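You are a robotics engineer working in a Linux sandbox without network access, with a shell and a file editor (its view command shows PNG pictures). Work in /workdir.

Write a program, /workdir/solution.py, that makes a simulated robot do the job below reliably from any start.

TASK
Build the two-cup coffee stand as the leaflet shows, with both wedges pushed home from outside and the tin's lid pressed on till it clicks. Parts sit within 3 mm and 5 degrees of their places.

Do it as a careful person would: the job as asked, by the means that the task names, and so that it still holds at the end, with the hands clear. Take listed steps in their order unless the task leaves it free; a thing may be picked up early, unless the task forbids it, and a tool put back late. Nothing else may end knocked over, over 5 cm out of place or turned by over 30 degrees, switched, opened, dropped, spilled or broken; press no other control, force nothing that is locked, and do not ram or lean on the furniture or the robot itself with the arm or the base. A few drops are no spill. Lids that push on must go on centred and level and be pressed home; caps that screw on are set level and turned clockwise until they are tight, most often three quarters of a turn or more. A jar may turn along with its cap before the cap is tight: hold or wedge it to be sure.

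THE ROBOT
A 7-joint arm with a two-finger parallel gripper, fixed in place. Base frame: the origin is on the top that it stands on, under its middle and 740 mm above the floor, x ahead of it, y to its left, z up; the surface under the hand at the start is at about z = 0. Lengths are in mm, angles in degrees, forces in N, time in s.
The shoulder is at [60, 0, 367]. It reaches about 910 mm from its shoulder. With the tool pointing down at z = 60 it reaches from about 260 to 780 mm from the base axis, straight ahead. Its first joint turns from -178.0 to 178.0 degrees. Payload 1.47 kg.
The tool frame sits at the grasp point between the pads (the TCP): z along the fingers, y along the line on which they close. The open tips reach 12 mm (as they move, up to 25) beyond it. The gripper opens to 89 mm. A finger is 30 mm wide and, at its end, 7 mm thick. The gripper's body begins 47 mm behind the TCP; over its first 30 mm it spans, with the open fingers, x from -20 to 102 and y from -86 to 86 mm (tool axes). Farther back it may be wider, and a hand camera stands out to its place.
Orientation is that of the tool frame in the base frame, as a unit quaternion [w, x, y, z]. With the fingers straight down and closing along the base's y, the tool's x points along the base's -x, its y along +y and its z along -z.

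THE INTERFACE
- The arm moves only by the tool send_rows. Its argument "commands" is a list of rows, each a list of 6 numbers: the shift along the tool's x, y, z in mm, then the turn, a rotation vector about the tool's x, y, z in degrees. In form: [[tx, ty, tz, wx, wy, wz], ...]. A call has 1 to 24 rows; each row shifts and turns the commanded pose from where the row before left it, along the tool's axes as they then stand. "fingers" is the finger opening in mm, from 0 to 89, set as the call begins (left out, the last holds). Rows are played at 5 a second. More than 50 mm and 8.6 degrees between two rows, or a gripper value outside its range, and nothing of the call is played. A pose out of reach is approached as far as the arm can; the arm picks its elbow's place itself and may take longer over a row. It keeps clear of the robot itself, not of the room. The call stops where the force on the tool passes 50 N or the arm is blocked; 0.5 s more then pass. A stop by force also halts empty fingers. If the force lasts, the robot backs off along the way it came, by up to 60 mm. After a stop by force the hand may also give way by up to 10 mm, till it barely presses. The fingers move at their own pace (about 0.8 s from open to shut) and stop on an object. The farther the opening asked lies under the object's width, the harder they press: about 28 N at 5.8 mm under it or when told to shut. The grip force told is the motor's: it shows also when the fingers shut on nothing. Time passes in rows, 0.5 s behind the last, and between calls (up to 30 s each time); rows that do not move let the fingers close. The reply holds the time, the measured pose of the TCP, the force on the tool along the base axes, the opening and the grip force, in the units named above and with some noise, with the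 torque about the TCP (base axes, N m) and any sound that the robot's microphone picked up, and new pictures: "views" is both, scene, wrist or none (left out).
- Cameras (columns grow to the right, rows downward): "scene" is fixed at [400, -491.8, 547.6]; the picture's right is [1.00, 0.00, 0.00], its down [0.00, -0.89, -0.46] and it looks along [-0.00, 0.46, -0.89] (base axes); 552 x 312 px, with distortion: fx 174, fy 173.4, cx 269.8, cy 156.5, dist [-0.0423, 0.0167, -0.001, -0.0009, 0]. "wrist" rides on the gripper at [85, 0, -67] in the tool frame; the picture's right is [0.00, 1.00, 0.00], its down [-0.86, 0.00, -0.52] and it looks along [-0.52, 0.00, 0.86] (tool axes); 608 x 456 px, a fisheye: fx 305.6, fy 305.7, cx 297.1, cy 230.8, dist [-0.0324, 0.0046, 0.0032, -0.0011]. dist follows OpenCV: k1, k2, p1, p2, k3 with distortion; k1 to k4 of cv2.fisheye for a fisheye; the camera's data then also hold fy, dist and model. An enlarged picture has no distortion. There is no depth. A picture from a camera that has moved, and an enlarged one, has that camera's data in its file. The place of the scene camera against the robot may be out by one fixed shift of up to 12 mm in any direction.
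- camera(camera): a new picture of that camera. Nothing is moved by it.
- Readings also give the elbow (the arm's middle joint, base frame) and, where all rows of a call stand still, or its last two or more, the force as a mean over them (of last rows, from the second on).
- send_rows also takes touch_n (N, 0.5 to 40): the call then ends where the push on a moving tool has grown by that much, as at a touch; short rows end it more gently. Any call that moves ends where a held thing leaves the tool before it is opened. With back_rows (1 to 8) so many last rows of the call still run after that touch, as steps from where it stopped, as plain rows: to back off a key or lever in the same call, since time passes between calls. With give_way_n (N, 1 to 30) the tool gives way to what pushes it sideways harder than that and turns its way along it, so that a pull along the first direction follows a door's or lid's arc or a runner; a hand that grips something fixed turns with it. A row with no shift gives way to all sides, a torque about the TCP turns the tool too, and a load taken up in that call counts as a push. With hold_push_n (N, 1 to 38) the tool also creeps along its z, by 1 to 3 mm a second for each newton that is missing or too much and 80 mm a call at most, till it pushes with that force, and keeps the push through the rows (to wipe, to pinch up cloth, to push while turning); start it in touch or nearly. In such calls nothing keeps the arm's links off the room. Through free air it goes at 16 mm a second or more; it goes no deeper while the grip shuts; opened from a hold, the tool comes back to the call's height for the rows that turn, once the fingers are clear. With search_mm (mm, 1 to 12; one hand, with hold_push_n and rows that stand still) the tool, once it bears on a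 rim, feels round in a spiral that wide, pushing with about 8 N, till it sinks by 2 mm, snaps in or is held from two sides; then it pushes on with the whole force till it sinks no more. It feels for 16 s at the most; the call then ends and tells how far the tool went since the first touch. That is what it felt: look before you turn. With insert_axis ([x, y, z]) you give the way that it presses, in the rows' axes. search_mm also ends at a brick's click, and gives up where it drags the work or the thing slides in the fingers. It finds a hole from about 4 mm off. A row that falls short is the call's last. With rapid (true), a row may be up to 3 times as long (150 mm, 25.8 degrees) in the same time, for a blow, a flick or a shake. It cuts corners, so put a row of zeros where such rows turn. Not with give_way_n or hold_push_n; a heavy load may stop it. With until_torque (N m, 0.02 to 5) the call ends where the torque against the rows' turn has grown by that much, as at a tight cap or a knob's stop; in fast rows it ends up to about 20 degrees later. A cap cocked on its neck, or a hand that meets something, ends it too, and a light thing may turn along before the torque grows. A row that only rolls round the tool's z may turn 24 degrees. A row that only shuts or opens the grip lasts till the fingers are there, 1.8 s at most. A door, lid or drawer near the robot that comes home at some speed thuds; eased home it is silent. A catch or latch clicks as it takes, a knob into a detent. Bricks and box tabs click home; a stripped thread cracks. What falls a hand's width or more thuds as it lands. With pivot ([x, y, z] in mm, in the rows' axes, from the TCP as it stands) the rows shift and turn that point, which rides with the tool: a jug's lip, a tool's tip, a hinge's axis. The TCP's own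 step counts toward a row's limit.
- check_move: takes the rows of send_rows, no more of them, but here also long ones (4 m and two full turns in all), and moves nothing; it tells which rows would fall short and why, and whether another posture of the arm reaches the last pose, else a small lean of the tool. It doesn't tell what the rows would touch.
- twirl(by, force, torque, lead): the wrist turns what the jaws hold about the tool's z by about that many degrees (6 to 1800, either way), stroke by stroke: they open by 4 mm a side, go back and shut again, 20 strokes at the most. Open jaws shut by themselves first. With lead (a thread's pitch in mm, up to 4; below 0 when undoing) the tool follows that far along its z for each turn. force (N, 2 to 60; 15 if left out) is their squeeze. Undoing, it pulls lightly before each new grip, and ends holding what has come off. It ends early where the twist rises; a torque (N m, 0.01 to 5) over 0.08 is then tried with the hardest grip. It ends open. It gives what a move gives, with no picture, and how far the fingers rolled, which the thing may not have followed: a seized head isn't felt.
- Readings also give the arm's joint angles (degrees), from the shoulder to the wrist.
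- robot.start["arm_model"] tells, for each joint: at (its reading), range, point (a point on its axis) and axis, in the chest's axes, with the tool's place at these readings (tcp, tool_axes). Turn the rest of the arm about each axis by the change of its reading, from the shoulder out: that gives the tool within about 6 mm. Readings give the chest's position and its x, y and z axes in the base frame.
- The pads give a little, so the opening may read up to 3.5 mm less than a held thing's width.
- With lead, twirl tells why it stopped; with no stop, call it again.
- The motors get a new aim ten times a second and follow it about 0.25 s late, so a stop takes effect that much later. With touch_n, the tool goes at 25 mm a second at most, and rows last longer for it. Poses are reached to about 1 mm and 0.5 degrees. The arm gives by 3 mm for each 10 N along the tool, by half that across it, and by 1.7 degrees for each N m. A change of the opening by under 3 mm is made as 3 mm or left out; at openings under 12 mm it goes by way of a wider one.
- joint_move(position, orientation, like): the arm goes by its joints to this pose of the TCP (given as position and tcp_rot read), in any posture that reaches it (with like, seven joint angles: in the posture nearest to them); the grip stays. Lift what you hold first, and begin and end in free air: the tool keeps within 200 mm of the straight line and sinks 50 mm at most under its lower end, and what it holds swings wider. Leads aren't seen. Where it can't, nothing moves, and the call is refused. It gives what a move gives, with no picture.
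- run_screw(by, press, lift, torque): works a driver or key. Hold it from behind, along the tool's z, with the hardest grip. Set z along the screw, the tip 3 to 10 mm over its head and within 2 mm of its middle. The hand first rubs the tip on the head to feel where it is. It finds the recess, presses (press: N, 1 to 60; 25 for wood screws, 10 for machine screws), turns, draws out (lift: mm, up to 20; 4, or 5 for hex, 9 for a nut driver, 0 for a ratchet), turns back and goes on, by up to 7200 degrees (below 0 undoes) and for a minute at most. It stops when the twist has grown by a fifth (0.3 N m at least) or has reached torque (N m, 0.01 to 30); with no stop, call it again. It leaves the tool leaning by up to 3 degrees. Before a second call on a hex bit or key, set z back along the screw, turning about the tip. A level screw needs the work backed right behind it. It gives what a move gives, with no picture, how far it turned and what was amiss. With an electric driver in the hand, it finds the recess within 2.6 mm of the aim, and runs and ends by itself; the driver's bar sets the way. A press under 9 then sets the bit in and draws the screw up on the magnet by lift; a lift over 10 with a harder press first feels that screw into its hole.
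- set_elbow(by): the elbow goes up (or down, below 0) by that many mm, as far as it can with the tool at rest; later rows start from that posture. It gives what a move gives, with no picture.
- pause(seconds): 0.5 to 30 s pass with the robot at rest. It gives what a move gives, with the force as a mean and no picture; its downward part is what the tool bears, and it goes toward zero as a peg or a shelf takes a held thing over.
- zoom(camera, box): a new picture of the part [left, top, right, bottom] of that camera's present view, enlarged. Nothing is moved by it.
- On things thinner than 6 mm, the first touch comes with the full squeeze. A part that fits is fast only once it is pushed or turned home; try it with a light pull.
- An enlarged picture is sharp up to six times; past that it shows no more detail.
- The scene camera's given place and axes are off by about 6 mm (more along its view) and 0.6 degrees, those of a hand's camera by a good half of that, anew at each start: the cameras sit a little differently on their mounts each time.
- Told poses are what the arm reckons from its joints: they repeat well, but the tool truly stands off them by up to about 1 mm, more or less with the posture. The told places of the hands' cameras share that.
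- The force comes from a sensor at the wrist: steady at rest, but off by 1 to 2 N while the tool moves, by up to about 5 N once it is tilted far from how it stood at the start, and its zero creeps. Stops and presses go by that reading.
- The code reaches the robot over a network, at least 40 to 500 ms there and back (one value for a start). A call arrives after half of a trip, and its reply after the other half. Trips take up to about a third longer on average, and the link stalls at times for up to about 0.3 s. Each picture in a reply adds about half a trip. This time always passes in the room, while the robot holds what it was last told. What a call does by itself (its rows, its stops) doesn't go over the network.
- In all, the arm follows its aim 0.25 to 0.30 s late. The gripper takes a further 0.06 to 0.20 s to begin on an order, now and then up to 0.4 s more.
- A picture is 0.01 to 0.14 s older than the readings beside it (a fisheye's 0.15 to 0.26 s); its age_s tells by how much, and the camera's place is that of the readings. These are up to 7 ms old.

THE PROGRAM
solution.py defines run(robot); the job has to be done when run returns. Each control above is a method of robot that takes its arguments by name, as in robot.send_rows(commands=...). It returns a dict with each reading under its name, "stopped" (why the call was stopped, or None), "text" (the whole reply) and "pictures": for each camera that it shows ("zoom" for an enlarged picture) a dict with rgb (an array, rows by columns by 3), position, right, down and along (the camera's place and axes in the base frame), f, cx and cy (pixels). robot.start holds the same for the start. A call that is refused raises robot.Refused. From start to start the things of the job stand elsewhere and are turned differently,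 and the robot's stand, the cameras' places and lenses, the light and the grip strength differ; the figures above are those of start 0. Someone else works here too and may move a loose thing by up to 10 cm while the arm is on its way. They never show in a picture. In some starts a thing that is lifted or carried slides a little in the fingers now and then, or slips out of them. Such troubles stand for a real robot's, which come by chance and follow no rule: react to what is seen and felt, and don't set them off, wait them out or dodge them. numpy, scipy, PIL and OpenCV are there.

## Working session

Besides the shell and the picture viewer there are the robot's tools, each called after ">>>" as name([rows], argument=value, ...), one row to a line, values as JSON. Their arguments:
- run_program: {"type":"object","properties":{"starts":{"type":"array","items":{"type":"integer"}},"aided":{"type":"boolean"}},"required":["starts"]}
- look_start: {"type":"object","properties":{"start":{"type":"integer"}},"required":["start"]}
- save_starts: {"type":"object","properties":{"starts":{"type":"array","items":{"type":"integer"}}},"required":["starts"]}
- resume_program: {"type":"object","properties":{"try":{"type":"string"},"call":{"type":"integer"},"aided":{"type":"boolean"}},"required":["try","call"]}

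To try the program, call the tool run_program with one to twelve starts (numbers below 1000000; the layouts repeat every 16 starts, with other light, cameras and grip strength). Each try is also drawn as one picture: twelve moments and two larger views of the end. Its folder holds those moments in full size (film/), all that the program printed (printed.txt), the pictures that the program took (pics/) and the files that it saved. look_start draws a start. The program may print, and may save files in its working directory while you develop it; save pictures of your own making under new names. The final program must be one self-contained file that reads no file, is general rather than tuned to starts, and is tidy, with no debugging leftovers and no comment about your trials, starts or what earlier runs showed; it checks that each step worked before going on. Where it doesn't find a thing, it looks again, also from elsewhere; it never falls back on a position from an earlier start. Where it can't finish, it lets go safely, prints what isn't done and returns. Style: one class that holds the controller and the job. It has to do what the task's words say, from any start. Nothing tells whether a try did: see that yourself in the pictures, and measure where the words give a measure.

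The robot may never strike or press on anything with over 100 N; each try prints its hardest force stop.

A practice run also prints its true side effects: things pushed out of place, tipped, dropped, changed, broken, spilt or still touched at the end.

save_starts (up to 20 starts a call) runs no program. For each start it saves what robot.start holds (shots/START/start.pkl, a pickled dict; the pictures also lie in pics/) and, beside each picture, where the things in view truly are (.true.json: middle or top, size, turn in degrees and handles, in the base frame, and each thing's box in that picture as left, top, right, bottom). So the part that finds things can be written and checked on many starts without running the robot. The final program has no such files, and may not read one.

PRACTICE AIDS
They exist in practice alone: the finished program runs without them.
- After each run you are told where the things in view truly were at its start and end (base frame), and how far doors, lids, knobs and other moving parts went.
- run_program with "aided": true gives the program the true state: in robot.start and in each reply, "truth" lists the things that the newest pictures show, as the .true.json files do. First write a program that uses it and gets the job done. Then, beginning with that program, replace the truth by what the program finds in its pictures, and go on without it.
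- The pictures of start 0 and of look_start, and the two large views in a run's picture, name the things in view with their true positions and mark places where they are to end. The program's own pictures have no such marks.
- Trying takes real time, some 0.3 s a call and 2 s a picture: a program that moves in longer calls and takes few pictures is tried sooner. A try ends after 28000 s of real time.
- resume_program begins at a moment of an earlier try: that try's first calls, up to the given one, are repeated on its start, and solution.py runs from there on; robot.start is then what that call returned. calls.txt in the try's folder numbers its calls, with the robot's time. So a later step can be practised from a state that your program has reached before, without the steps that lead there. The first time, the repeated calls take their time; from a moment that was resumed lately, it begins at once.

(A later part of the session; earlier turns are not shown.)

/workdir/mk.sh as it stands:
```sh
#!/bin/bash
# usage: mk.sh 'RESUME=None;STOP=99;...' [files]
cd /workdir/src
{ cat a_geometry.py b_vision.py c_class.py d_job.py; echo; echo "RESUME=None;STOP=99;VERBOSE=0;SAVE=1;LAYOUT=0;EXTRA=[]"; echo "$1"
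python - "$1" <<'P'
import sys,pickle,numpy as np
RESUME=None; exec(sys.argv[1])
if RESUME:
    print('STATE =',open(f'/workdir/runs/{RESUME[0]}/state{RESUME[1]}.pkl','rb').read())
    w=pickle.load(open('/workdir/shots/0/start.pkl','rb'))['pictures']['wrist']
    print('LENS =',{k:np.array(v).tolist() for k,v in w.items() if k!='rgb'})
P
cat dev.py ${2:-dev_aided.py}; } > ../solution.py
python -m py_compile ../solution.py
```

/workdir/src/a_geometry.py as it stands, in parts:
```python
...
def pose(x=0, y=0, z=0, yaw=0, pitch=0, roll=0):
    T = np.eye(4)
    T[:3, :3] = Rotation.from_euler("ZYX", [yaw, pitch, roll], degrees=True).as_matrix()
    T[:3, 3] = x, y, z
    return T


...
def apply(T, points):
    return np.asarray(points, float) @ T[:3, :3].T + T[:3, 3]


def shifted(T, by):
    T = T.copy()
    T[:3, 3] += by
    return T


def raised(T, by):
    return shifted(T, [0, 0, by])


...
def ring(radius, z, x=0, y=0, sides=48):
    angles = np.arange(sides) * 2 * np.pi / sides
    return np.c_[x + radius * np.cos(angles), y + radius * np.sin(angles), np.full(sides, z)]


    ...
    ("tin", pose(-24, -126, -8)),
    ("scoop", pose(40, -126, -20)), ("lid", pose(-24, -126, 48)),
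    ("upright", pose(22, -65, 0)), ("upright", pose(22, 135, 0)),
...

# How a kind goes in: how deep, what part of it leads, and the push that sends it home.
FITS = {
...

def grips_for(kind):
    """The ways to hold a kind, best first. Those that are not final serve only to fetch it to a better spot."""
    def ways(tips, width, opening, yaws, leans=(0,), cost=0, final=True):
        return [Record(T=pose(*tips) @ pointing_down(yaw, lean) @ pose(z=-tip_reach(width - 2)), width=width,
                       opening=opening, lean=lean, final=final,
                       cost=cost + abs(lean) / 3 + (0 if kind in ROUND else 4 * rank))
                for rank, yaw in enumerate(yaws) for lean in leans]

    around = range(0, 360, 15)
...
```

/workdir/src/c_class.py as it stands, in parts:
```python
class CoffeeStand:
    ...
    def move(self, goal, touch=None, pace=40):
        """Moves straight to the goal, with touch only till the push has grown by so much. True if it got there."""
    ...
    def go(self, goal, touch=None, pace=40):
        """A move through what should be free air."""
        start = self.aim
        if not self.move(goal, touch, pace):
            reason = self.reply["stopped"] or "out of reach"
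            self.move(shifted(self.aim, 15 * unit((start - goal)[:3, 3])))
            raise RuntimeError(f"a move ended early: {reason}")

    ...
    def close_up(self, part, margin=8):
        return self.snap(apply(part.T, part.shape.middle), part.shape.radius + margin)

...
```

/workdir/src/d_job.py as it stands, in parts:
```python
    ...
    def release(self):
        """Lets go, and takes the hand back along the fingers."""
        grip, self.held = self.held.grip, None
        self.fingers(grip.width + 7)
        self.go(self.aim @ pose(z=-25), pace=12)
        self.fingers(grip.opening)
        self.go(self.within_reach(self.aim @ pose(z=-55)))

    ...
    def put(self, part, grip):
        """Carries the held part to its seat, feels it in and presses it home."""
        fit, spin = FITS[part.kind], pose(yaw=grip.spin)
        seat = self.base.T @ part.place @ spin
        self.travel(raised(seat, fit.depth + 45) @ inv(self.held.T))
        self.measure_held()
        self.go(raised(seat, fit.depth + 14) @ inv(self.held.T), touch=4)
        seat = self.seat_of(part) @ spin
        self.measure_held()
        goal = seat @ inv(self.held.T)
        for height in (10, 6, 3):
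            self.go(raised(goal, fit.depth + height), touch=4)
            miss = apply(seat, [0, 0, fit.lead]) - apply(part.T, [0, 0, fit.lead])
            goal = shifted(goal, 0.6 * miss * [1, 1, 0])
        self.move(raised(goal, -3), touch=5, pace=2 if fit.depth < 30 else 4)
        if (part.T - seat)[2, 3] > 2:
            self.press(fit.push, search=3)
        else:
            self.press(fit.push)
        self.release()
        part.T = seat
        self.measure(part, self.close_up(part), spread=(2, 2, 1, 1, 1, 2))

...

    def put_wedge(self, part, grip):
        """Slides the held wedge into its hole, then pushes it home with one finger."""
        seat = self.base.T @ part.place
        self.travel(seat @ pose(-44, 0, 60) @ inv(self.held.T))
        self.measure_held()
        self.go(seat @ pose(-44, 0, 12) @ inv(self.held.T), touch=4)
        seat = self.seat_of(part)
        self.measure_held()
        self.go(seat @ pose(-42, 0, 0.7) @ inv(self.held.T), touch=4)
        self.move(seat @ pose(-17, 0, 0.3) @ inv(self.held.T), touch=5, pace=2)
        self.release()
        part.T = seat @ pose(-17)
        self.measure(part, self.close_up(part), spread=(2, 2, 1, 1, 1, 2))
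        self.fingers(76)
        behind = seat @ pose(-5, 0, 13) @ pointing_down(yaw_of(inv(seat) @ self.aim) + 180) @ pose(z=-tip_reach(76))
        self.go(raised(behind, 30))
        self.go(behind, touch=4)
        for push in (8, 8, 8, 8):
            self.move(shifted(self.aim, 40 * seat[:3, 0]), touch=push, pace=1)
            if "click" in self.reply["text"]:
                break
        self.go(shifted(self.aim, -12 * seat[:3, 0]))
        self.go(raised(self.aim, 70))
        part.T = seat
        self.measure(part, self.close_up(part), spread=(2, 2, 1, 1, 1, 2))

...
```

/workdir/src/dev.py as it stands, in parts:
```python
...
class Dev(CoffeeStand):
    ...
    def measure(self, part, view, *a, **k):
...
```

```bash
cd /workdir/src && python - <<'E'
s=open('d_job.py').read()
a=s.index("        goal = seat @ inv(self.held.T)\n        for height in (10, 6, 3):"); b=s.index("    def put_wedge")
s=s[:a]+'''        self.feel_in(part, seat)
        self.press(fit.push)
        self.release()
        part.T = seat
        self.measure(part, self.close_up(part), spread=(2, 2, 1, 1, 1, 2))

    def feel_in(self, part, seat):
        """Lowers the held part; where it catches on a rim, lifts it a little and tries beside that."""
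        fit = FITS[part.kind]
        goal, level, steps = seat @ inv(self.held.T), fit.depth, (9, 6, 4, 2)
        for beside in SEARCH:
            for height in steps:
                self.go(raised(goal, level + height), touch=6)
                miss = apply(seat, [*beside, fit.lead]) - apply(part.T, [0, 0, fit.lead])
                goal = shifted(goal, 0.6 * miss * [1, 1, 0])
            self.move(raised(goal, -2), touch=4, pace=2 if level < 20 else 3.5)
            level, steps = (part.T - seat)[2, 3], (2.5, 1.5)
            if level < fit.inside:
                return
        raise RuntimeError(f"the {part.kind} does not go in")

    def press(self, push):
        """Presses down till the push has grown by so much."""
        self.move(raised(self.aim, -0.6 * push - 8), touch=push, pace=1 + push / 30)

'''+s[b:]
open('d_job.py','w').write(s)
s=open('a_geometry.py').read()
a=s.index("# How a kind goes in"); b=s.index("def grips_for")
s=s[:a]+'''# How a kind goes in: from what height over its seat, below what height nothing can catch it any more,
# the height of its leading end in its own axes, and the push that sends it home.
FITS = {
    "dish": Record(depth=3.5, inside=1.8, lead=0, push=4),
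    "cup": Record(depth=12, inside=5, lead=0, push=4),
    "tin": Record(depth=8, inside=5, lead=0, push=8),
    "scoop": Record(depth=18, inside=14, lead=0, push=6),
    "lid": Record(depth=6, inside=4.5, lead=0, push=38),
    "upright": Record(depth=16, inside=12, lead=-16, push=20),
    "rail": Record(depth=48, inside=22, lead=10, push=15),
    "board": Record(depth=42, inside=30, lead=0, push=15),
    "crest": Record(depth=12, inside=8, lead=-12, push=15),
    "collar": Record(depth=12, inside=7, lead=0, push=15),
    "sock": Record(depth=92, inside=10, lead=0, push=4),
}
SEARCH = [(0, 0), (0, 0)] + [spot[:2] for radius, sides in ((0.8, 6), (1.6, 10)) for spot in ring(radius, 0, sides=sides)]


'''+s[b:]
s=s.replace('pose(40, -126, -20)','pose(40, -126, -18)')
open('a_geometry.py','w').write(s)
E
cd ..; ./mk.sh 'STOP=12;RESUME=("013_start0",228)'
```

```text
(no output)
```

>>> resume_program(try="013_start0", call=228)

```text
start 0: the program ran to its end; ended at 629 s after 212 calls; force stops 0; side effects: none; picture: runs/015_start0/film.png
truly, at the start (base frame, mm): drip dish middle [319.0, -499.0, 8.0], turned -92.0 degrees; enamel cup middle [89.0, -437.0, 29.0], turned -98.0 degrees; stand upright middle [440.0, 195.0, 116.0], turned -90.0 degrees; locking wedge middle [166.0, -117.0, 12.0], turned -71.0 degrees; brass collar middle [174.0, -677.0, 11.0], turned -53.0 degrees; flannel coffee sock middle [433.0, -542.0, 72.0], turned -90.0 degrees; drip dish middle [320.0, -595.0, 8.0], turned -90.0 degrees; enamel cup middle [221.0, -531.0, 29.0], turned -107.0 degrees; stand upright middle [440.0, 130.0, 116.0], turned -90.0 degrees; locking wedge middle [204.0, -253.0, 12.0], turned 97.0 degrees; brass collar middle [359.0,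 -718.0, 11.0], turned -63.0 degrees; flannel coffee sock middle [433.0, -628.0, 72.0], turned -90.0 degrees; name rail middle [375.0, 95.0, 36.0], turned -90.0 degrees; stand top board middle [226.0, 75.0, 7.0], turned -103.0 degrees; painted crest middle [445.0, 55.0, 42.0], turned -90.0 degrees; wooden coffee scoop middle [448.0, -17.0, 62.0], turned -90.0 degrees
truly, at the end (base frame, mm): drip dish middle [298.0, -170.0, 32.0], turned 30.0 degrees; enamel cup middle [287.0, -171.0, 57.0], turned -90.0 degrees; stand upright middle [337.0, -115.0, 120.0], turned -90.0 degrees; locking wedge middle [328.0, -507.0, 12.0], turned -41.0 degrees; flannel coffee sock middle [433.0, -542.0, 72.0], turned -90.0 degrees; drip dish middle [298.0, -261.0, 32.0], turned -91.0 degrees; enamel cup middle [286.0, -262.0, 57.0], turned -90.0 degrees; stand upright middle [337.0, -315.0, 120.0], turned -90.0 degrees; locking wedge middle [119.0, -550.0, 12.0], turned 97.0 degrees; flannel coffee sock middle [433.0, -628.0, 72.0], turned -90.0 degrees; name rail middle [353.0, -216.0, 164.0], turned -90.0 degrees; stand top board middle [251.0, 65.0, 7.0], turned -103.0 degrees; painted crest middle [445.0, 55.0, 42.0], turned -90.0 degrees; wooden coffee scoop middle [357.0, -377.0, 66.0], turned -90.0 degrees; small coffee tin middle [290.0, -377.0, 51.0], turned -61.0 degrees; coffee tin lid middle [290.0, -377.0, 90.0], turned 0.0 degrees
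 0.02 -0.   -0.16  0.29] (0.2s)
 v83 held rail ok 0.99 at [ 352.58 -215.23  202.69    0.1     0.04    0.35] d [ 0.04  0.19  0.21 -0.04 -0.02 -0.24] (0.2s)
  before press [-0.32 -0.15 -1.37  0.21  0.04 -0.13] (15,) {}
   #372 t529.6 send_ {'touch_n': 15} p[353.5, -186.9, 193.5] F[-0.6, 0.6, 1.4] w8.0/27.8 q[-32, -10, 0, 152, 0, 38, -122] stopped in row 6: the force on the tool changed by as much as was asked; th 
  after press [ 0.29 -0.55 -1.17  0.21  0.04 -0.13]
 v84 rail ok 0.98 at [ 352.78 -214.9   140.95    0.04   -0.03    0.35] d [-0.25  0.63 -0.36  0.35 -0.03  0.07] (0.2s)
== 11 board: call 378 t 536.6 cpu 6
 grip board #2 lean 25 yaw 167 spin None room 25.0
 v85 board ok 0.80 at [227.03  74.84  -0.   -13.21  -0.    -0.  ] d [ 1.04  0.08 -0.   -0.   -0.   -0.21] (0.4s)
 v86 board ok 0.84 at [227.28  74.64  -0.   -13.29  -0.    -0.  ] d [ 0.29 -0.14 -0.   -0.    0.   -0.08] (0.1s)
 grip board #2 lean 25 yaw 167 spin None room 25.0
 v87 board ok 0.80 at [233.47  71.72  -0.   -13.18  -0.    -0.  ] d [ 6.69 -1.42 -0.   -0.   -0.    0.11] (0.4s)
 grip board #2 lean 25 yaw 167 spin None room 25.0
 v88 board ok 0.76 at [233.6   72.12  -0.   -13.15  -0.    -0.  ] d [ 0.04  0.41 -0.   -0.   -0.    0.04] (0.4s)
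 v89 board ok 0.84 at [233.8   71.82  -0.   -13.28  -0.    -0.  ] d [ 0.26 -0.24 -0.   -0.   -0.   -0.13] (0.1s)
 grip board #2 lean 25 yaw 167 spin None room 25.0
 v90 board ok 0.75 at [239.22  69.56  -0.   -13.    -0.    -0.  ] d [ 5.8  -0.95 -0.   -0.   -0.    0.28] (0.4s)
 v91 board ok 0.82 at [239.48  69.49  -0.   -13.21  -0.    -0.  ] d [ 0.27 -0.   -0.   -0.   -0.   -0.21] (0.1s)
 grip board #2 lean 25 yaw 167 spin None room 25.0
 v92 board ok 0.88 at [246.89  66.74  -0.   -12.89  -0.    -0.  ] d [ 7.84 -0.99 -0.    0.   -0.    0.32] (0.4s)
 grip board #2 lean 25 yaw 167 spin None room 24.0
 v93 board ok 0.75 at [246.84  66.49  -0.   -12.89  -0.    -0.  ] d [ 0.   -0.25 -0.   -0.   -0.   -0.  ] (0.4s)
 v94 board ok 0.82 at [247.35  66.58  -0.   -12.9   -0.    -0.  ] d [ 0.47  0.2  -0.    0.   -0.   -0.02] (0.1s)
Traceback (most recent call last):
  File "solution.py", line 1143, in run
    try: d.build()
         ~~~~~~~^^
  File "solution.py", line 1132, in build
    else: self.install(kind, place)
          ~~~~~~~~~~~~^^^^^^^^^^^^^
  File "solution.py", line 971, in install
    grip = self.pick(part)
  File "solution.py", line 824, in pick
    raise RuntimeError(f"the {part.kind} could not be taken")
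RuntimeError: the board could not be taken
```

```bash
cd /workdir && ls && cat mk.sh && wc -l src/*.py dev*.py && cat src/a_geometry.py
```

```text
__pycache__
basic.py
eng.py
ikk.py
kin.py
m1.py
m2.py
m3.py
m4.py
mk.sh
offline.py
pics
runs
sheet.py
shots
solution.py
src
start0
tmp
tools.py
#!/bin/bash
# usage: mk.sh 'RESUME=None;STOP=99;...' [files]
cd /workdir/src
{ cat a_geometry.py b_vision.py c_class.py d_job.py; echo; echo "RESUME=None;STOP=99;VERBOSE=0;SAVE=1;LAYOUT=0;EXTRA=[]"; echo "$1"
python - "$1" <<'P'
import sys,pickle,numpy as np
RESUME=None; exec(sys.argv[1])
if RESUME:
    print('STATE =',open(f'/workdir/runs/{RESUME[0]}/state{RESUME[1]}.pkl','rb').read())
    w=pickle.load(open('/workdir/shots/0/start.pkl','rb'))['pictures']['wrist']
    print('LENS =',{k:np.array(v).tolist() for k,v in w.items() if k!='rgb'})
P
cat dev.py ${2:-dev_aided.py}; } > ../solution.py
python -m py_compile ../solution.py
  313 src/a_geometry.py
   87 src/b_vision.py
  312 src/c_class.py
  283 src/d_job.py
   88 src/dev.py
   56 src/dev_aided.py
    4 src/z_run.py
 1143 totalwc: 'dev*.py': No such file or directory
```

```bash
cd /workdir && cat src/b_vision.py src/c_class.py
```

```text
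# ---------------------------------------------------------------- pictures

def camera_pose(picture):
    T = np.eye(4)
    T[:3, :3] = Rotation.from_matrix(np.c_[picture["right"], picture["down"], picture["along"]]).as_matrix()
    T[:3, 3] = picture["position"]
    return T


def project(lens, camera, points):
    """The pixels of points, through the fisheye or in an enlarged picture."""
    local = (np.asarray(points, float) - camera[:3, 3]) @ camera[:3, :3]
    flat, depth = local[..., :2], local[..., 2:]
    if lens.get("model") == "fisheye":
        angle = np.arctan2(norm(flat, axis=-1, keepdims=True), depth)
        flat = unit(flat) * angle * np.polyval([*lens["dist"][::-1], 1], angle ** 2)
    else:
        flat = flat / np.maximum(depth, 1)
    return flat * [lens["f"], lens.get("fy", lens["f"])] + [lens["cx"], lens["cy"]]


def inside(view, pixels, border=5):
    return ((pixels > border) & (pixels < np.array(view.rgb.shape[1::-1]) - 1 - border)).all(-1)


def sample(image, pixels):
    pixels = pixels.astype(np.float32)
    return cv2.remap(image, pixels[..., 0], pixels[..., 1], cv2.INTER_LINEAR, borderMode=cv2.BORDER_REPLICATE)


def outline(shape, T, view, blockers):
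    """The edge points of a shape that the view shows, and the directions across and along the edges."""
    eye = apply(inv(T), view.camera[:3, 3])
    sight = unit(eye - shape.points)
    facing, other = (sight * shape.face).sum(1), (sight * shape.other_face).sum(1)
    crease = (facing > 0) & (other > 0) & ((shape.face * shape.other_face).sum(1) < 0.6)
    across = np.cross(shape.along, sight)
    seen = np.flatnonzero(np.where(shape.rim, facing > 0.05, (facing * other < 0) | crease)
                          & (norm(across, axis=1) > 0.2) & (apply(T, shape.points)[:, 2] > -0.5)
                          & inside(view, project(view.lens, view.camera, apply(T, shape.points))))
    for planes in shape.planes:
        seen = seen[~hidden(shape.points[seen], eye, planes, -0.15)]
    for blocker, B, margin in blockers:
        points, eye = apply(inv(B) @ T, shape.points[seen]), apply(inv(B), view.camera[:3, 3])
        near = np.flatnonzero(norm(np.cross(unit(points - eye), blocker.middle - eye), axis=1) < blocker.radius + margin)
        covered = np.zeros(len(seen), bool)
        for planes in blocker.planes if len(near) else ():
            covered[near] |= hidden(points[near], eye, planes, margin)
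        seen = seen[~covered]
    return shape.points[seen], unit(across[seen]), shape.along[seen]


def edge_offsets(view, points, across, along, doubt):
    """How far across each edge point the likeliest edge of the picture lies, and how clear that is."""
    step = 0.1
    offsets = np.arange(-2.5 * doubt - 0.5, 2.5 * doubt + 0.51, step)
    lines = points[:, None] + offsets[:, None] * across[:, None]
    colours = np.mean([sample(view.log, project(view.lens, view.camera, lines + side * along[:, None]))
                       for side in (-0.5, 0, 0.5)], axis=0)
    blur = max(0.12, 0.7 * np.median(norm(points - view.camera[:3, 3], axis=1)) / view.lens["f"]) / step
    slope = gaussian_filter1d(colours, blur, axis=1, order=1) * blur * 2.5
    light = slope.mean(2)
    strength = np.sqrt(light ** 2 + 3 * ((slope - light[..., None]) ** 2).sum(2))
    middle = strength[:, 1:-1]
    peak = (middle > strength[:, :-2]) & (middle >= strength[:, 2:]) & (middle > 0.025)
    score = peak * middle / (middle + 0.1) * np.exp(-0.5 * (offsets[1:-1] / doubt) ** 2)
    best = score.argmax(1) + 1
    before, top, after = (strength[np.arange(len(best)), best + i] for i in (-1, 0, 1))
    between_steps = np.clip(0.5 * (before - after) / (before - 2 * top + after - 1e-9), -0.5, 0.5)
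    return offsets[best] + step * between_steps, score.max(1)


def edge_maps(view, pixel_size):
    """For eight directions, how clear an edge runs across it near each pixel; and the maps' scale."""
    scale = min(1.0, pixel_size / 0.5)
    image = cv2.GaussianBlur(cv2.resize(view.log, None, fx=scale, fy=scale, interpolation=cv2.INTER_AREA), (0, 0), 0.8)
    light = image.mean(2, keepdims=True)
    image = np.dstack([light, 1.7 * (image - light)])
    dx, dy = cv2.Sobel(image, -1, 1, 0) / 3, cv2.Sobel(image, -1, 0, 1) / 3
    slopes = [norm(np.float32(np.cos(a)) * dx + np.float32(np.sin(a)) * dy, axis=2) for a in np.arange(8) * np.pi / 8]
    maps = []
    for i in range(8):
        strength = np.maximum(slopes[i] - slopes[(i + 4) % 8] - 0.015, 0)
        maps.append(cv2.GaussianBlur(cv2.dilate(strength / (strength + 0.07), np.ones((3, 3))), (0, 0), 1))
    return np.array(maps), scale


class CoffeeStand:
    """The controller and the job."""

    def __init__(self, robot):
        self.robot = robot
        model = robot.start["arm_model"]
        chest = np.array(robot.start["chest position"], float)
        self.arm = Record(axes=unit(np.array(model["axis"], float)), points=np.array(model["point"]) + chest,
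                          at=np.array(model["at"]), limits=np.array(model["range"]), tool=pose(*(model["tcp"] + chest)))
        self.arm.tool[:3, :3] = Rotation.from_matrix(np.array(model["tool_axes"]).T).as_matrix()
        self.note(robot.start)
        self.aim = self.tool
        self.fisheye = robot.start["pictures"]["wrist"]
        self.mounts = [inv(self.tool) @ camera_pose(self.fisheye)]
        self.camera_error = np.zeros(6)
        self.things = [self.thing("robot", pose())]
        self.base = None
        self.held = None

    @staticmethod
    def thing(kind, T, loose=False):
        return Record(kind=kind, shape=SHAPES[kind], T=T, loose=loose, place=None)

    # ------------------------------------------------------------ the arm's reach

    def forward(self, joints):
        """The tool's pose at these joint angles, and a point on each joint's axis and its direction."""
        T, points, axes = np.eye(4), [], []
        turns = Rotation.from_rotvec(self.arm.axes * (joints - self.arm.at)[:, None], degrees=True).as_matrix()
        for axis, point, turn in zip(self.arm.axes, self.arm.points, turns):
            points.append(apply(T, point))
            axes.append(T[:3, :3] @ axis)
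            link = np.eye(4)
            link[:3, :3], link[:3, 3] = turn, point - turn @ point
            T = T @ link
        return T @ self.arm.tool, np.array(points), np.array(axes)

    def posture(self, T):
        """Joint angles for a pose, with the elbow up and room left at every joint; None where there are none."""
        low, high = self.arm.limits.T
        wrist = apply(T, [0, 0, -247]) - SHOULDER
        bearing = np.degrees(np.arctan2(wrist[1], wrist[0]))
        joints = np.array([bearing, 0, 0, 125, 0, 45, wrap(bearing + 90 - yaw_of(T @ pose(yaw=90)) + 180)])
        joints = np.clip(joints, low + 10, high - 10)
        for _ in range(40):
            tool, points, axes = self.forward(joints)
            error = np.r_[T[:3, 3] - tool[:3, 3], 3.5 * untwist(T @ inv(tool))[3:]]
            jacobian = np.radians(np.vstack([np.cross(axes, tool[:3, 3] - points).T, 200 * axes.T]))
            wish = np.array([*joints[:2], 0, *joints[3:6], np.clip(joints[6], low[6] + 25, high[6] - 25)])
            weight = np.where(wish != joints, 0.01, 0)
            step = np.linalg.solve(jacobian.T @ jacobian + np.diag(weight + 0.004),
                                   jacobian.T @ error + weight * (wish - joints))
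            joints = np.clip(joints + step * min(1, 20 / np.abs(step).max()), low, high)
            if np.abs(step).max() < 0.2:
                break
        roomy = (np.minimum(joints - low, high - joints) > [10, 10, 10, 6, 60, 10, 12]).all()
        unfolded = norm((points[5] - SHOULDER)[:2]) > 145 and joints[3] > 44
        return joints if roomy and unfolded and norm(error) < 2 else None

    def within_reach(self, T):
        """The pose, moved to or from the shoulder as far as the arm needs."""
        outward = unit((T[:3, 3] - SHOULDER) * [1, 1, 0])
        if norm((T[:3, 3] - SHOULDER)[:2]) > 450:
            outward = -outward
        for way in range(0, 200, 15):
            if self.posture(shifted(T, way * outward)) is not None:
                return shifted(T, way * outward)
        return None

    def room(self, shape, T, others, enough=25):
        """The least gap between a shape and the other things."""
        for other in others:
            enough = gap(shape, T, other.shape, other.T, enough)
        return enough

    def others(self, *parts):
        return [thing for thing in self.things if not any(thing is part for part in parts)]

    # ------------------------------------------------------------ moves

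    def note(self, reply):
        w, x, y, z = reply["tcp_rot"]
        self.tool = pose(*reply["position"])
        self.tool[:3, :3] = Rotation.from_quat([x, y, z, w]).as_matrix()
        self.width = reply["gripper_width"]
        self.force = np.array(reply["force"], float)
        self.reply = reply

    def send(self, rows, **options):
        self.note(self.robot.send_rows(commands=rows, **options))
        self.carry_along()

    def carry_along(self):
        """Keeps the held part's pose up to date, and notices when it has left the fingers."""
        if self.held:
            self.held.part.T = self.tool @ self.held.T
            if self.width < self.held.width - max(2.5, 0.3 * self.held.width):
                part, self.held, self.aim = self.held.part, None, self.tool
                raise RuntimeError(f"the {part.kind} slipped out of the fingers")

    def move(self, goal, touch=None, pace=40):
        """Moves straight to the goal, with touch only till the push has grown by so much. True if it got there."""
        start, rows = self.aim, rows_along(self.aim, goal, pace) + [[0.0] * 6]
        for first in range(0, len(rows), 24):
            self.send(rows[first:first + 24], **({"touch_n": touch} if touch else {}))
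            if self.reply["stopped"] or norm(self.tool[:3, 3] - goal[:3, 3]) > 6 and first + 24 >= len(rows):
                way = goal[:3, 3] - start[:3, 3]
                self.aim = between(start, goal, np.clip((self.tool - start)[:3, 3] @ way / (way @ way + 1e-9), 0, 1))
                if norm((self.aim - self.tool)[:3, 3]) > 3:
                    self.aim = self.tool
                return False
        self.aim = goal
        return True

    def go(self, goal, touch=None, pace=40):
        """A move through what should be free air."""
        start = self.aim
        if not self.move(goal, touch, pace):
            reason = self.reply["stopped"] or "out of reach"
            self.move(shifted(self.aim, 15 * unit((start - goal)[:3, 3])))
            raise RuntimeError(f"a move ended early: {reason}")

    def fingers(self, opening):
        self.send([[0.0] * 6] * 2, fingers=float(np.clip(opening, 0, 89)))

    def hang(self, T):
        """How far the hand and what it holds reach below the TCP."""
        points = hand_shape(20).corners
        if self.held:
            points = np.vstack([points, apply(self.held.T, self.held.part.shape.corners)])
        return T[2, 3] - apply(T, points)[:, 2].min()

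    def travel(self, goal):
        """Goes to a pose in free air, over everything that stands near the way."""
        start, way = self.aim[:2, 3], (goal - self.aim)[:2, 3]
        height = 120.0
        for thing in self.others(self.things[0], self.held and self.held.part):
            middle = apply(thing.T, thing.shape.middle)[:2]
            nearest = start + way * np.clip((middle - start) @ way / (way @ way + 1e-9), 0, 1)
            if norm(middle - nearest) < 170 + thing.shape.radius:
                height = max(height, apply(thing.T, thing.shape.corners)[:, 2].max())
        height += 35 + max(self.hang(self.aim), self.hang(goal))
        up, over = (self.within_reach(raised(T, max(0, height - T[2, 3]))) for T in (self.aim, goal))
        if over is None:
            raise RuntimeError("a pose is out of reach")
        if up is not None and up[2, 3] > self.aim[2, 3] + 1:
            self.go(up)
        self.swing(over)
        if norm(over - goal) > 0.01:
            self.go(goal)

    def swing(self, goal, tries=2):
        """Goes by the joints; where the arm finds no way, in two halves."""
        x, y, z, w = Rotation.from_matrix(goal[:3, :3]).as_quat()
        joints = self.posture(goal)
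        if joints is None:
            raise RuntimeError("a pose is out of reach")
        try:
            self.note(self.robot.joint_move(position=goal[:3, 3].tolist(), orientation=[w, x, y, z], like=joints.tolist()))
        except self.robot.Refused as refusal:
            if not tries:
                raise RuntimeError(f"the arm finds no way: {refusal}") from None
            half = self.forward((joints + self.reply["joint angles"]) / 2)[0]
            half = self.within_reach(raised(half, max(0, min(goal[2, 3], self.aim[2, 3]) - half[2, 3])))
            if half is not None:
                self.swing(half, tries - 1)
            self.swing(goal, tries - 1)
            return
        self.aim = self.tool if self.reply["stopped"] else goal
        self.carry_along()
        if self.reply["stopped"]:
            raise RuntimeError(f"a move ended early: {self.reply['stopped']}")

    # ------------------------------------------------------------ looking

    def mount(self):
        """Where the camera is told to be on the tool."""
        return twist(np.mean([untwist(mount) for mount in self.mounts], axis=0))

    def snap(self, centre=None, radius=None):
        """A picture of the wrist camera: the whole, or enlarged to show so much round a point."""
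        if centre is None:
            picture = self.robot.camera(camera="wrist")["pictures"]["wrist"]
        else:
            camera = self.tool @ self.mount() @ twist(self.camera_error)
            height, width = self.fisheye["rgb"].shape[:2]
            half = np.clip(self.fisheye["f"] * np.arctan(radius / norm(centre - camera[:3, 3])), 30, 200)
            u, v = np.clip(project(self.fisheye, camera, centre), half, [width - 1 - half, height - 1 - half])
            corners = [int(u - half), int(v - half), int(u + half), int(v + half)]
            picture = self.robot.zoom(camera="wrist", box=corners)["pictures"]["zoom"]
        told = camera_pose(picture)
        return Record(lens=picture, rgb=picture["rgb"], log=np.log(picture["rgb"].astype(np.float32) + 25), told=told,
                      camera=told @ twist(self.camera_error), tool=self.tool, width=self.width)

    def close_up(self, part, margin=8):
        return self.snap(apply(part.T, part.shape.middle), part.shape.radius + margin)

    def viewpoint(self, point, yaw, lean, distance):
        """The tool's pose that shows a point from so far, a little over the picture's middle."""
        T = pointing_down(yaw, lean)
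        sight = (T @ self.mount())[:3, :3] @ [0, -0.17, 0.985]
        return shifted(T, point - distance * sight - apply(T, self.mount()[:3, 3]))

    def overlook(self, point, side=0):
        """Takes the camera high over a point of the table, with side more from one side."""
        offset = point - SHOULDER
        bearing, reach = np.degrees(np.arctan2(offset[1], offset[0])), norm(offset[:2])
        lean = np.interp(reach, [150, 450, 800], [10, -15, -40]) if not side else np.interp(reach, [500, 800], [0, -20])
        goal = self.viewpoint(point, bearing + 180 + side, lean, 330)
        goal = self.within_reach(raised(goal, max(0, 285 - goal[2, 3])))
        if goal is None:
            raise RuntimeError("a viewpoint is out of reach")
        self.travel(goal)

    def blockers(self, part, view):
        hand = hand_shape(round(view.width + (2 if self.held else 0)), False)
        return [(hand, view.tool, 1.5)] + [(other.shape, other.T, 0.7) for other in self.others(part)[1:]]

    def fit(self, part, T, views, frame, spread, doubts=(1.5, 1, 0.7, 0.5, 0.35, 0.3), calibrate=False):
        """Moves a pose till the part's edges lie on those of the views; gives it and the share of edges that do.

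        The pose changes in the axes of frame, in each of its six ways by about spread at most.
        """
        start, change, error = T, np.zeros(6), self.camera_error.copy()
        stiffness = 1 / np.maximum(np.r_[spread, np.array([8, 8, 8, 1, 1, 1]) * calibrate], 1e-4) ** 2
        for turn, doubt in enumerate(doubts):
            if turn % 3 == 0:
                outlines = [outline(part.shape, T, view, self.blockers(part, view)) for view in views]
            slopes, offsets, weights = [], [], []
            for view, (points, across, along) in zip(views, outlines):
                if len(points) < 12:
                    continue
                points, across, along = apply(T, points), across @ T[:3, :3].T, along @ T[:3, :3].T
                offset, weight = edge_offsets(view, points, across, along, doubt)
                slopes.append(np.hstack([sign * lever @ about[:3, :3] for sign, about in ((1, frame), (-1, view.camera))
                                         for lever in (across, np.radians(np.cross(points - about[:3, 3], across)))]))
                offsets.append(offset)
                weights.append(weight * 400 / len(points))
            if not slopes:
                return start, 0.0
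            slopes, offsets, weights = np.vstack(slopes), np.concatenate(offsets), np.concatenate(weights)
            step = np.zeros(12)
            for _ in range(4):
                trust = weights / (1 + ((offsets - slopes @ step) / (0.5 * doubt)) ** 2)
                step = np.linalg.solve(slopes.T @ (slopes * trust[:, None]) + np.diag(stiffness),
                                       slopes.T @ (trust * offsets) - stiffness * np.r_[change, error * calibrate])
            change += step[:6]
            T = frame @ twist(change) @ inv(frame) @ start
            if calibrate:
                self.camera_error = error = error + step[6:]
                for view in views:
                    view.camera = view.told @ twist(error)
        return T, np.mean((np.abs(offsets - slopes @ step) < 0.4) & (weights > 0))

    def search(self, part, view, frame, reach, turns):
        """The likeliest few poses of a part that may have shifted in frame's xy plane and turned about its z."""
        distance = norm(apply(part.T, part.shape.middle) - view.camera[:3, 3])
        maps, scale = edge_maps(view, distance / view.lens["f"])
        steps = np.arange(-reach, reach + 0.1, 1.0)
        shifts = np.stack(np.meshgrid(steps, steps), -1).reshape(-1, 2)
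        found = []
        for turn in turns:
            T = frame @ pose(yaw=turn) @ inv(frame) @ part.T
            points, across, _ = outline(part.shape, T, view, self.blockers(part, view))
            if len(points) < 12:
                continue
            every = 1 + len(points) // 200
            points, across = apply(T, points[::every]), across[::every] @ T[:3, :3].T
            pixels = project(view.lens, view.camera, points)
            normal, by_x, by_y = (project(view.lens, view.camera, points + way) - pixels
                                  for way in (across, frame[:3, 0], frame[:3, 1]))
            direction = np.round(np.arctan2(normal[:, 1], normal[:, 0]) * 8 / np.pi).astype(int) % 8
            moved = (pixels + 0.5 + shifts[:, None, :1] * by_x + shifts[:, None, 1:] * by_y) * scale
            u, v = np.moveaxis(np.clip(moved, 0, np.array(maps.shape[:0:-1]) - 1).astype(int), -1, 0)
            scores = maps[direction, v, u].mean(1) - 0.04 * norm(shifts, axis=1) / reach
            for _ in range(2):
                best = scores.argmax()
                found.append((scores[best], shifted(T, frame[:3, :2] @ shifts[best])))
                scores[norm(shifts - shifts[best], axis=1) < 2.5] = -1
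        return [T for _, T in sorted(found, key=lambda pair: -pair[0])[:4]]

    def measure(self, part, view, reach=5, turns=(0,), spread=(3, 3, 0, 0, 0, 3), frame=None):
        """Updates a part's pose from a view. False if its edges are not there."""
        frame = pose(*apply(part.T, part.shape.middle)) if frame is None else frame
        starts = [part.T] + (self.search(part, view, frame, reach, turns) if reach else [])
        fits = [self.fit(part, T, [view], frame, spread) for T in starts]
        T, share = max(fits, key=lambda fit: fit[1] + 0.03 * (fit is fits[0]))
        self.last_fit = Record(T=T, share=share)
        if share < 0.45:
            return False
        part.T = T
        return True

    def calibrate(self):
        """Finds how the camera truly sits on the hand, from views of the base all round."""
        base, views = self.base, []
        offset = base.T[:3, 3] - SHOULDER
        bearing = np.degrees(np.arctan2(offset[1], offset[0]))
        for side, lean, distance in ((-125, -20, 330), (-50, 0, 350), (15, 20, 380), (115, -15, 340)):
            goal = self.within_reach(self.viewpoint(base.T[:3, 3], bearing + 180 + side, lean, distance))
            if goal is None:
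                continue
            self.travel(goal)
            views += [self.snap(apply(base.T, [0, y, 0]), 112) for y in (-80, 80)]
            self.mounts.append(inv(self.tool) @ views[-1].told)
        base.T, share = self.fit(base, base.T, views, base.T, (20, 20, 0.2, 0, 0, 5),
                                 (5, 5, 4, 3, 3, 2, 2, 1.5, 1, 1, 0.7, 0.5, 0.4, 0.3, 0.3), calibrate=True)
        self.last_fit = Record(T=base.T, share=share)
        if share < 0.45:
            raise RuntimeError("the camera could not be calibrated on the base")
```

```bash
cd /workdir && cat src/d_job.py; cat dev.py dev_aided.py; cat src/z_run.py
```

```text
    # ------------------------------------------------------------ planning

    def hover(self, T):
        """The pose from which the hand comes down to T."""
        return self.within_reach(T @ pose(z=-85))

    def grip_room(self, grip, T, others, opening=None):
        """The room that the hand has at the tool pose T and on its way there; below 0 where it cannot get there."""
        opened, shut = hand_shape(opening or grip.opening), hand_shape(grip.width)
        if apply(T, shut.corners)[:, 2].min() < 1 or apply(T, opened.pieces[-3])[:, 2].min() < 8:
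            return -1
        if self.posture(T) is None or self.posture(T @ pose(z=-25)) is None or self.hover(T) is None:
            return -1
        room = self.room(opened, T, others)
        for shape, at in ((shut, T), (opened, T @ pose(z=-25)), (opened, self.hover(T))):
            if room > 0:
                room = self.room(shape, at, others, room)
        return room

    def strain(self, T):
        """A cost for a wrist that is wound far round."""
        return max(0, abs(self.posture(T)[6]) - 60) / 25

    def spins(self, part, grip):
        """The turn about its own axis that a part is best put in with, or None if the hand has no room there."""
        options = []
        for spin in range(0, 360, 30) if part.kind in ROUND else (0,):
            T = self.base.T @ part.place @ pose(yaw=spin) @ grip.T
            if part.kind == "wedge":
                T = shifted(T, -18 * (self.base.T @ part.place)[:3, 0])
            room = self.grip_room(grip, T, self.others(part), grip.width + 6)
            if room > 0.3:
                options.append((self.strain(T) - min(room, 12), spin))
        return min(options)[1] if options else None

    def choose_grip(self, part, refused, to_place=True):
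        """The best grip for a part where it lies now."""
        best, least = None, np.inf
        for number, grip in enumerate(grips_for(part.kind)):
            if grip.cost >= least:
                break
            if number in refused:
                continue
            room = self.grip_room(grip, part.T @ grip.T, self.others(part))
            if room < 1:
                continue
            cost = grip.cost + 2 * max(0, 10 - room) + self.strain(part.T @ grip.T)
            if cost < least:
                grip.number = number
                grip.spin = self.spins(part, grip) if grip.final and to_place else None
                cost += 30 * (grip.final and to_place and grip.spin is None)
            if cost < least:
                best, least = grip, cost
        if best is None:
            raise RuntimeError(f"the hand has no room to take the {part.kind}")
        return best

    def free_spot(self, part, grip):
        """A pose on the table, near the part, where it can be put with this grip and taken again with a final one."""
        others = self.others(part)
        to_come = others + [self.thing(kind, self.base.T @ place) for kind, place in STEPS]
        dragged = part.kind == "board"
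        spots = np.stack(np.meshgrid(np.arange(-300, 700, 20), np.arange(-800, 800, 20)), -1).reshape(-1, 2)
        spots = spots[(depth_outside(np.c_[spots, 0 * spots[:, 0]], self.table if dragged else self.field) < 0)
                      & (norm(spots - SHOULDER[:2], axis=1) > (230 if dragged else 400))
                      & (norm(spots - SHOULDER[:2], axis=1) < 620)]
        spots = spots[np.argsort(norm(spots - part.T[:2, 3], axis=1))]
        finals = [final for final in grips_for(part.kind) if final.final and not final.lean]
        turns = (0, 10, -10, 20, -20) if dragged else sorted(range(-150, 181, 30), key=abs)
        for wanted in (8, 3) if dragged else (45, 25, 12):
            for spot in spots:
                for turn in turns:
                    T = pose(*spot, 0, yaw_of(part.T) + turn)
                    if self.room(part.shape, T, to_come, wanted) < wanted:
                        if dragged:
                            continue
                        break
                    if dragged and min(self.room(part.shape, between(part.T, T, share), others) for share in (.3, .6)) < 2:
                        continue
                    if (self.grip_room(grip, T @ grip.T, others) > min(wanted, 10) - 2
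                            and any(self.grip_room(final, T @ final.T, to_come) > min(wanted, 20) - 2 for final in finals)):
                        return T
        raise RuntimeError(f"there is no free spot for the {part.kind}")

    # ------------------------------------------------------------ taking

    def pick(self, part, to_place=True):
        """Takes a part and lifts it clear; gives the grip."""
        refused = set()
        for _ in range(6):
            grip = self.choose_grip(part, refused, to_place)
            planned = part.T
            self.fingers(grip.opening)
            self.travel(self.hover(part.T @ grip.T))
            if not self.measure(part, self.close_up(part, 14), reach=8):
                self.find_again(part)
                continue
            if norm((part.T - planned)[:3, 3]) > 6:
                continue
            T = part.T @ grip.T
            rows = rows_along(self.aim, T @ pose(z=-25), 20) + rows_along(T @ pose(z=-25), T, 13)
            if "fall short" in self.robot.check_move(commands=rows)["text"]:
                refused.add(grip.number)
                continue
            hover = self.aim
            if self.move(T @ pose(z=-25), touch=4) and self.move(T, touch=4) and self.grasp(part, grip):
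                return grip
            self.fingers(grip.opening)
            self.move(self.aim @ pose(z=-25))
            self.move(hover)
        raise RuntimeError(f"the {part.kind} could not be taken")

    def grasp(self, part, grip):
        """Shuts the fingers on the part if it is still between them."""
        planned = part.T
        if not self.measure(part, self.close_up(part), reach=0, spread=(1, 1, 0, 0, 0, 1)):
            return False
        if norm((part.T - planned)[:3, 3]) > 2.5:
            return False
        self.fingers(0)
        if not grip.width - 4.5 < self.width < grip.width + 1.5:
            return False
        in_hand = inv(self.tool) @ part.T
        in_hand[1, 3] -= (in_hand @ grip.T)[1, 3]
        self.held = Record(part=part, T=in_hand, width=self.width, grip=grip)
        return True

    def lift(self, part):
        """Draws the held part out of where it stands and backs away with it."""
        height = 12 if part.loose else {"sock": 100, "upright": 26, "rail": 20}.get(part.kind, 26)
        part.loose = True
        self.go(raised(self.aim, height), pace=8)
        self.go(self.hover(self.aim) if self.held.grip.lean > 0 else self.within_reach(raised(self.aim, 60)), pace=25)

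    def measure_held(self):
        """Measures how the part sits in the fingers."""
        part, grip = self.held.part, self.held.grip
        pads = self.tool @ pose(z=tip_reach(grip.width) - 8, roll=90)
        view = self.close_up(part)
        if self.measure(part, view, reach=5, turns=(0, -3, 3), spread=(2, 2, 0.3, 0.3, 0.3, 2), frame=pads):
            self.held.T = inv(self.tool) @ part.T
            return True
        return False

    def release(self):
        """Lets go, and takes the hand back along the fingers."""
        grip, self.held = self.held.grip, None
        self.fingers(grip.width + 7)
        self.go(self.aim @ pose(z=-25), pace=12)
        self.fingers(grip.opening)
        self.go(self.within_reach(self.aim @ pose(z=-55)))

    def fetch(self, part, grip):
        """Sets the part just taken down at a free spot."""
        spot = self.free_spot(part, grip)
        goal = spot @ inv(self.held.T)
        if part.kind == "board":
            self.go(raised(goal, 0.5), pace=8)
        else:
            self.lift(part)
            self.travel(self.hover(goal))
            self.measure_held()
            goal = spot @ inv(self.held.T)
            self.go(goal @ pose(z=-25), touch=4)
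            self.go(raised(goal, 4), touch=4)
            self.move(raised(goal, -0.5), touch=3, pace=1.5)
        self.release()

    # ------------------------------------------------------------ putting in

    def placed(self, kind, near):
        """The parts of a kind that are on the stand, the nearest to a pose first."""
        parts = [thing for thing in self.things if thing.kind == kind and thing.place is not None]
        return sorted(parts, key=lambda part: norm((part.place - near)[:3, 3]))

    def seat_of(self, part):
        """Where a part has to go, measured on what it goes into."""
        kind, nominal = part.kind, self.base.T @ part.place
        if kind in ("rail", "board"):
            return nominal
        holder = {"cup": "dish", "lid": "tin", "wedge": "upright", "crest": "board", "collar": "board",
                  "sock": "collar"}.get(kind)
        if holder is None:
            self.measure(self.base, self.snap(nominal[:3, 3], 85), reach=0, spread=(1, 1, 0, 0, 0, 0.1), frame=nominal)
            return self.base.T @ part.place
        holder = self.placed(holder, part.place)[0]
        self.measure(holder, self.snap(nominal[:3, 3], 60), reach=0, spread=(1, 1, 0, 0, 0, 0.1), frame=nominal)
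        seat = holder.T @ inv(holder.place) @ part.place
        return shifted(nominal, (seat - nominal)[:3, 3]) if holder.kind in ROUND else seat

    def put(self, part, grip):
        """Carries the held part to its seat, feels it in and presses it home."""
        fit, spin = FITS[part.kind], pose(yaw=grip.spin)
        seat = self.base.T @ part.place @ spin
        self.travel(raised(seat, fit.depth + 45) @ inv(self.held.T))
        self.measure_held()
        self.go(raised(seat, fit.depth + 14) @ inv(self.held.T), touch=4)
        seat = self.seat_of(part) @ spin
        self.measure_held()
        self.feel_in(part, seat)
        self.press(fit.push)
        self.release()
        part.T = seat
        self.measure(part, self.close_up(part), spread=(2, 2, 1, 1, 1, 2))

    def feel_in(self, part, seat):
        """Lowers the held part; where it catches on a rim, lifts it a little and tries beside that."""
        fit = FITS[part.kind]
        goal, level, steps = seat @ inv(self.held.T), fit.depth, (9, 6, 4, 2)
        for beside in SEARCH:
            for height in steps:
                self.go(raised(goal, level + height), touch=6)
                miss = apply(seat, [*beside, fit.lead]) - apply(part.T, [0, 0, fit.lead])
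                goal = shifted(goal, 0.6 * miss * [1, 1, 0])
            self.move(raised(goal, -2), touch=4, pace=2 if level < 20 else 3.5)
            level, steps = (part.T - seat)[2, 3], (2.5, 1.5)
            if level < fit.inside:
                return
        raise RuntimeError(f"the {part.kind} does not go in")

    def press(self, push):
        """Presses down till the push has grown by so much."""
        self.move(raised(self.aim, -0.6 * push - 8), touch=push, pace=1 + push / 30)

    def put_wedge(self, part, grip):
        """Slides the held wedge into its hole, then pushes it home with one finger."""
        seat = self.base.T @ part.place
        self.travel(seat @ pose(-44, 0, 60) @ inv(self.held.T))
        self.measure_held()
        self.go(seat @ pose(-44, 0, 12) @ inv(self.held.T), touch=4)
        seat = self.seat_of(part)
        self.measure_held()
        self.go(seat @ pose(-42, 0, 0.7) @ inv(self.held.T), touch=4)
        self.move(seat @ pose(-17, 0, 0.3) @ inv(self.held.T), touch=5, pace=2)
        self.release()
        part.T = seat @ pose(-17)
        self.measure(part, self.close_up(part), spread=(2, 2, 1, 1, 1, 2))
        self.fingers(76)
        behind = seat @ pose(-5, 0, 13) @ pointing_down(yaw_of(inv(seat) @ self.aim) + 180) @ pose(z=-tip_reach(76))
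        self.go(raised(behind, 30))
        self.go(behind, touch=4)
        for push in (8, 8, 8, 8):
            self.move(shifted(self.aim, 40 * seat[:3, 0]), touch=push, pace=1)
            if "click" in self.reply["text"]:
                break
        self.go(shifted(self.aim, -12 * seat[:3, 0]))
        self.go(raised(self.aim, 70))
        part.T = seat
        self.measure(part, self.close_up(part), spread=(2, 2, 1, 1, 1, 2))

    # ------------------------------------------------------------ the job

    def install(self, kind, place):
        parts = [thing for thing in self.things if thing.kind == kind and thing.place is None]
        part = min(parts, key=lambda thing: norm((thing.T - self.base.T @ place)[:2, 3]))
        part.place = place
        for _ in range(3):
            grip = self.pick(part)
            if grip.spin is None:
                self.fetch(part, grip)
                continue
            self.lift(part)
            (self.put_wedge if kind == "wedge" else self.put)(part, grip)
            return

    def clear_wedges(self):
        """Takes the wedges away from where the growing stand would leave the hand no room."""
        for wedge in [thing for thing in self.things if thing.kind == "wedge"]:
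            self.fetch(wedge, self.pick(wedge, to_place=False))

    def build(self):
        self.survey()
        for number, (kind, place) in enumerate(STEPS):
            if number == 2:
                self.clear_wedges()
            self.install(kind, place)

    def map_table(self):
        """Notes where there is known to be table: among all the things, and among the loose small ones."""
        self.table, self.field = (
            np.insert(ConvexHull(np.vstack([ring(40, 0, *thing.T[:2, 3], 8)[:, :2] for thing in things])).equations, 2, 0, 1)
            for things in (self.things[1:], [thing for thing in self.things if thing.loose and thing.kind != "board"]))


def run(robot):
    CoffeeStand(robot).build()cat: dev.py: No such file or directory
cat: dev_aided.py: No such file or directory
```

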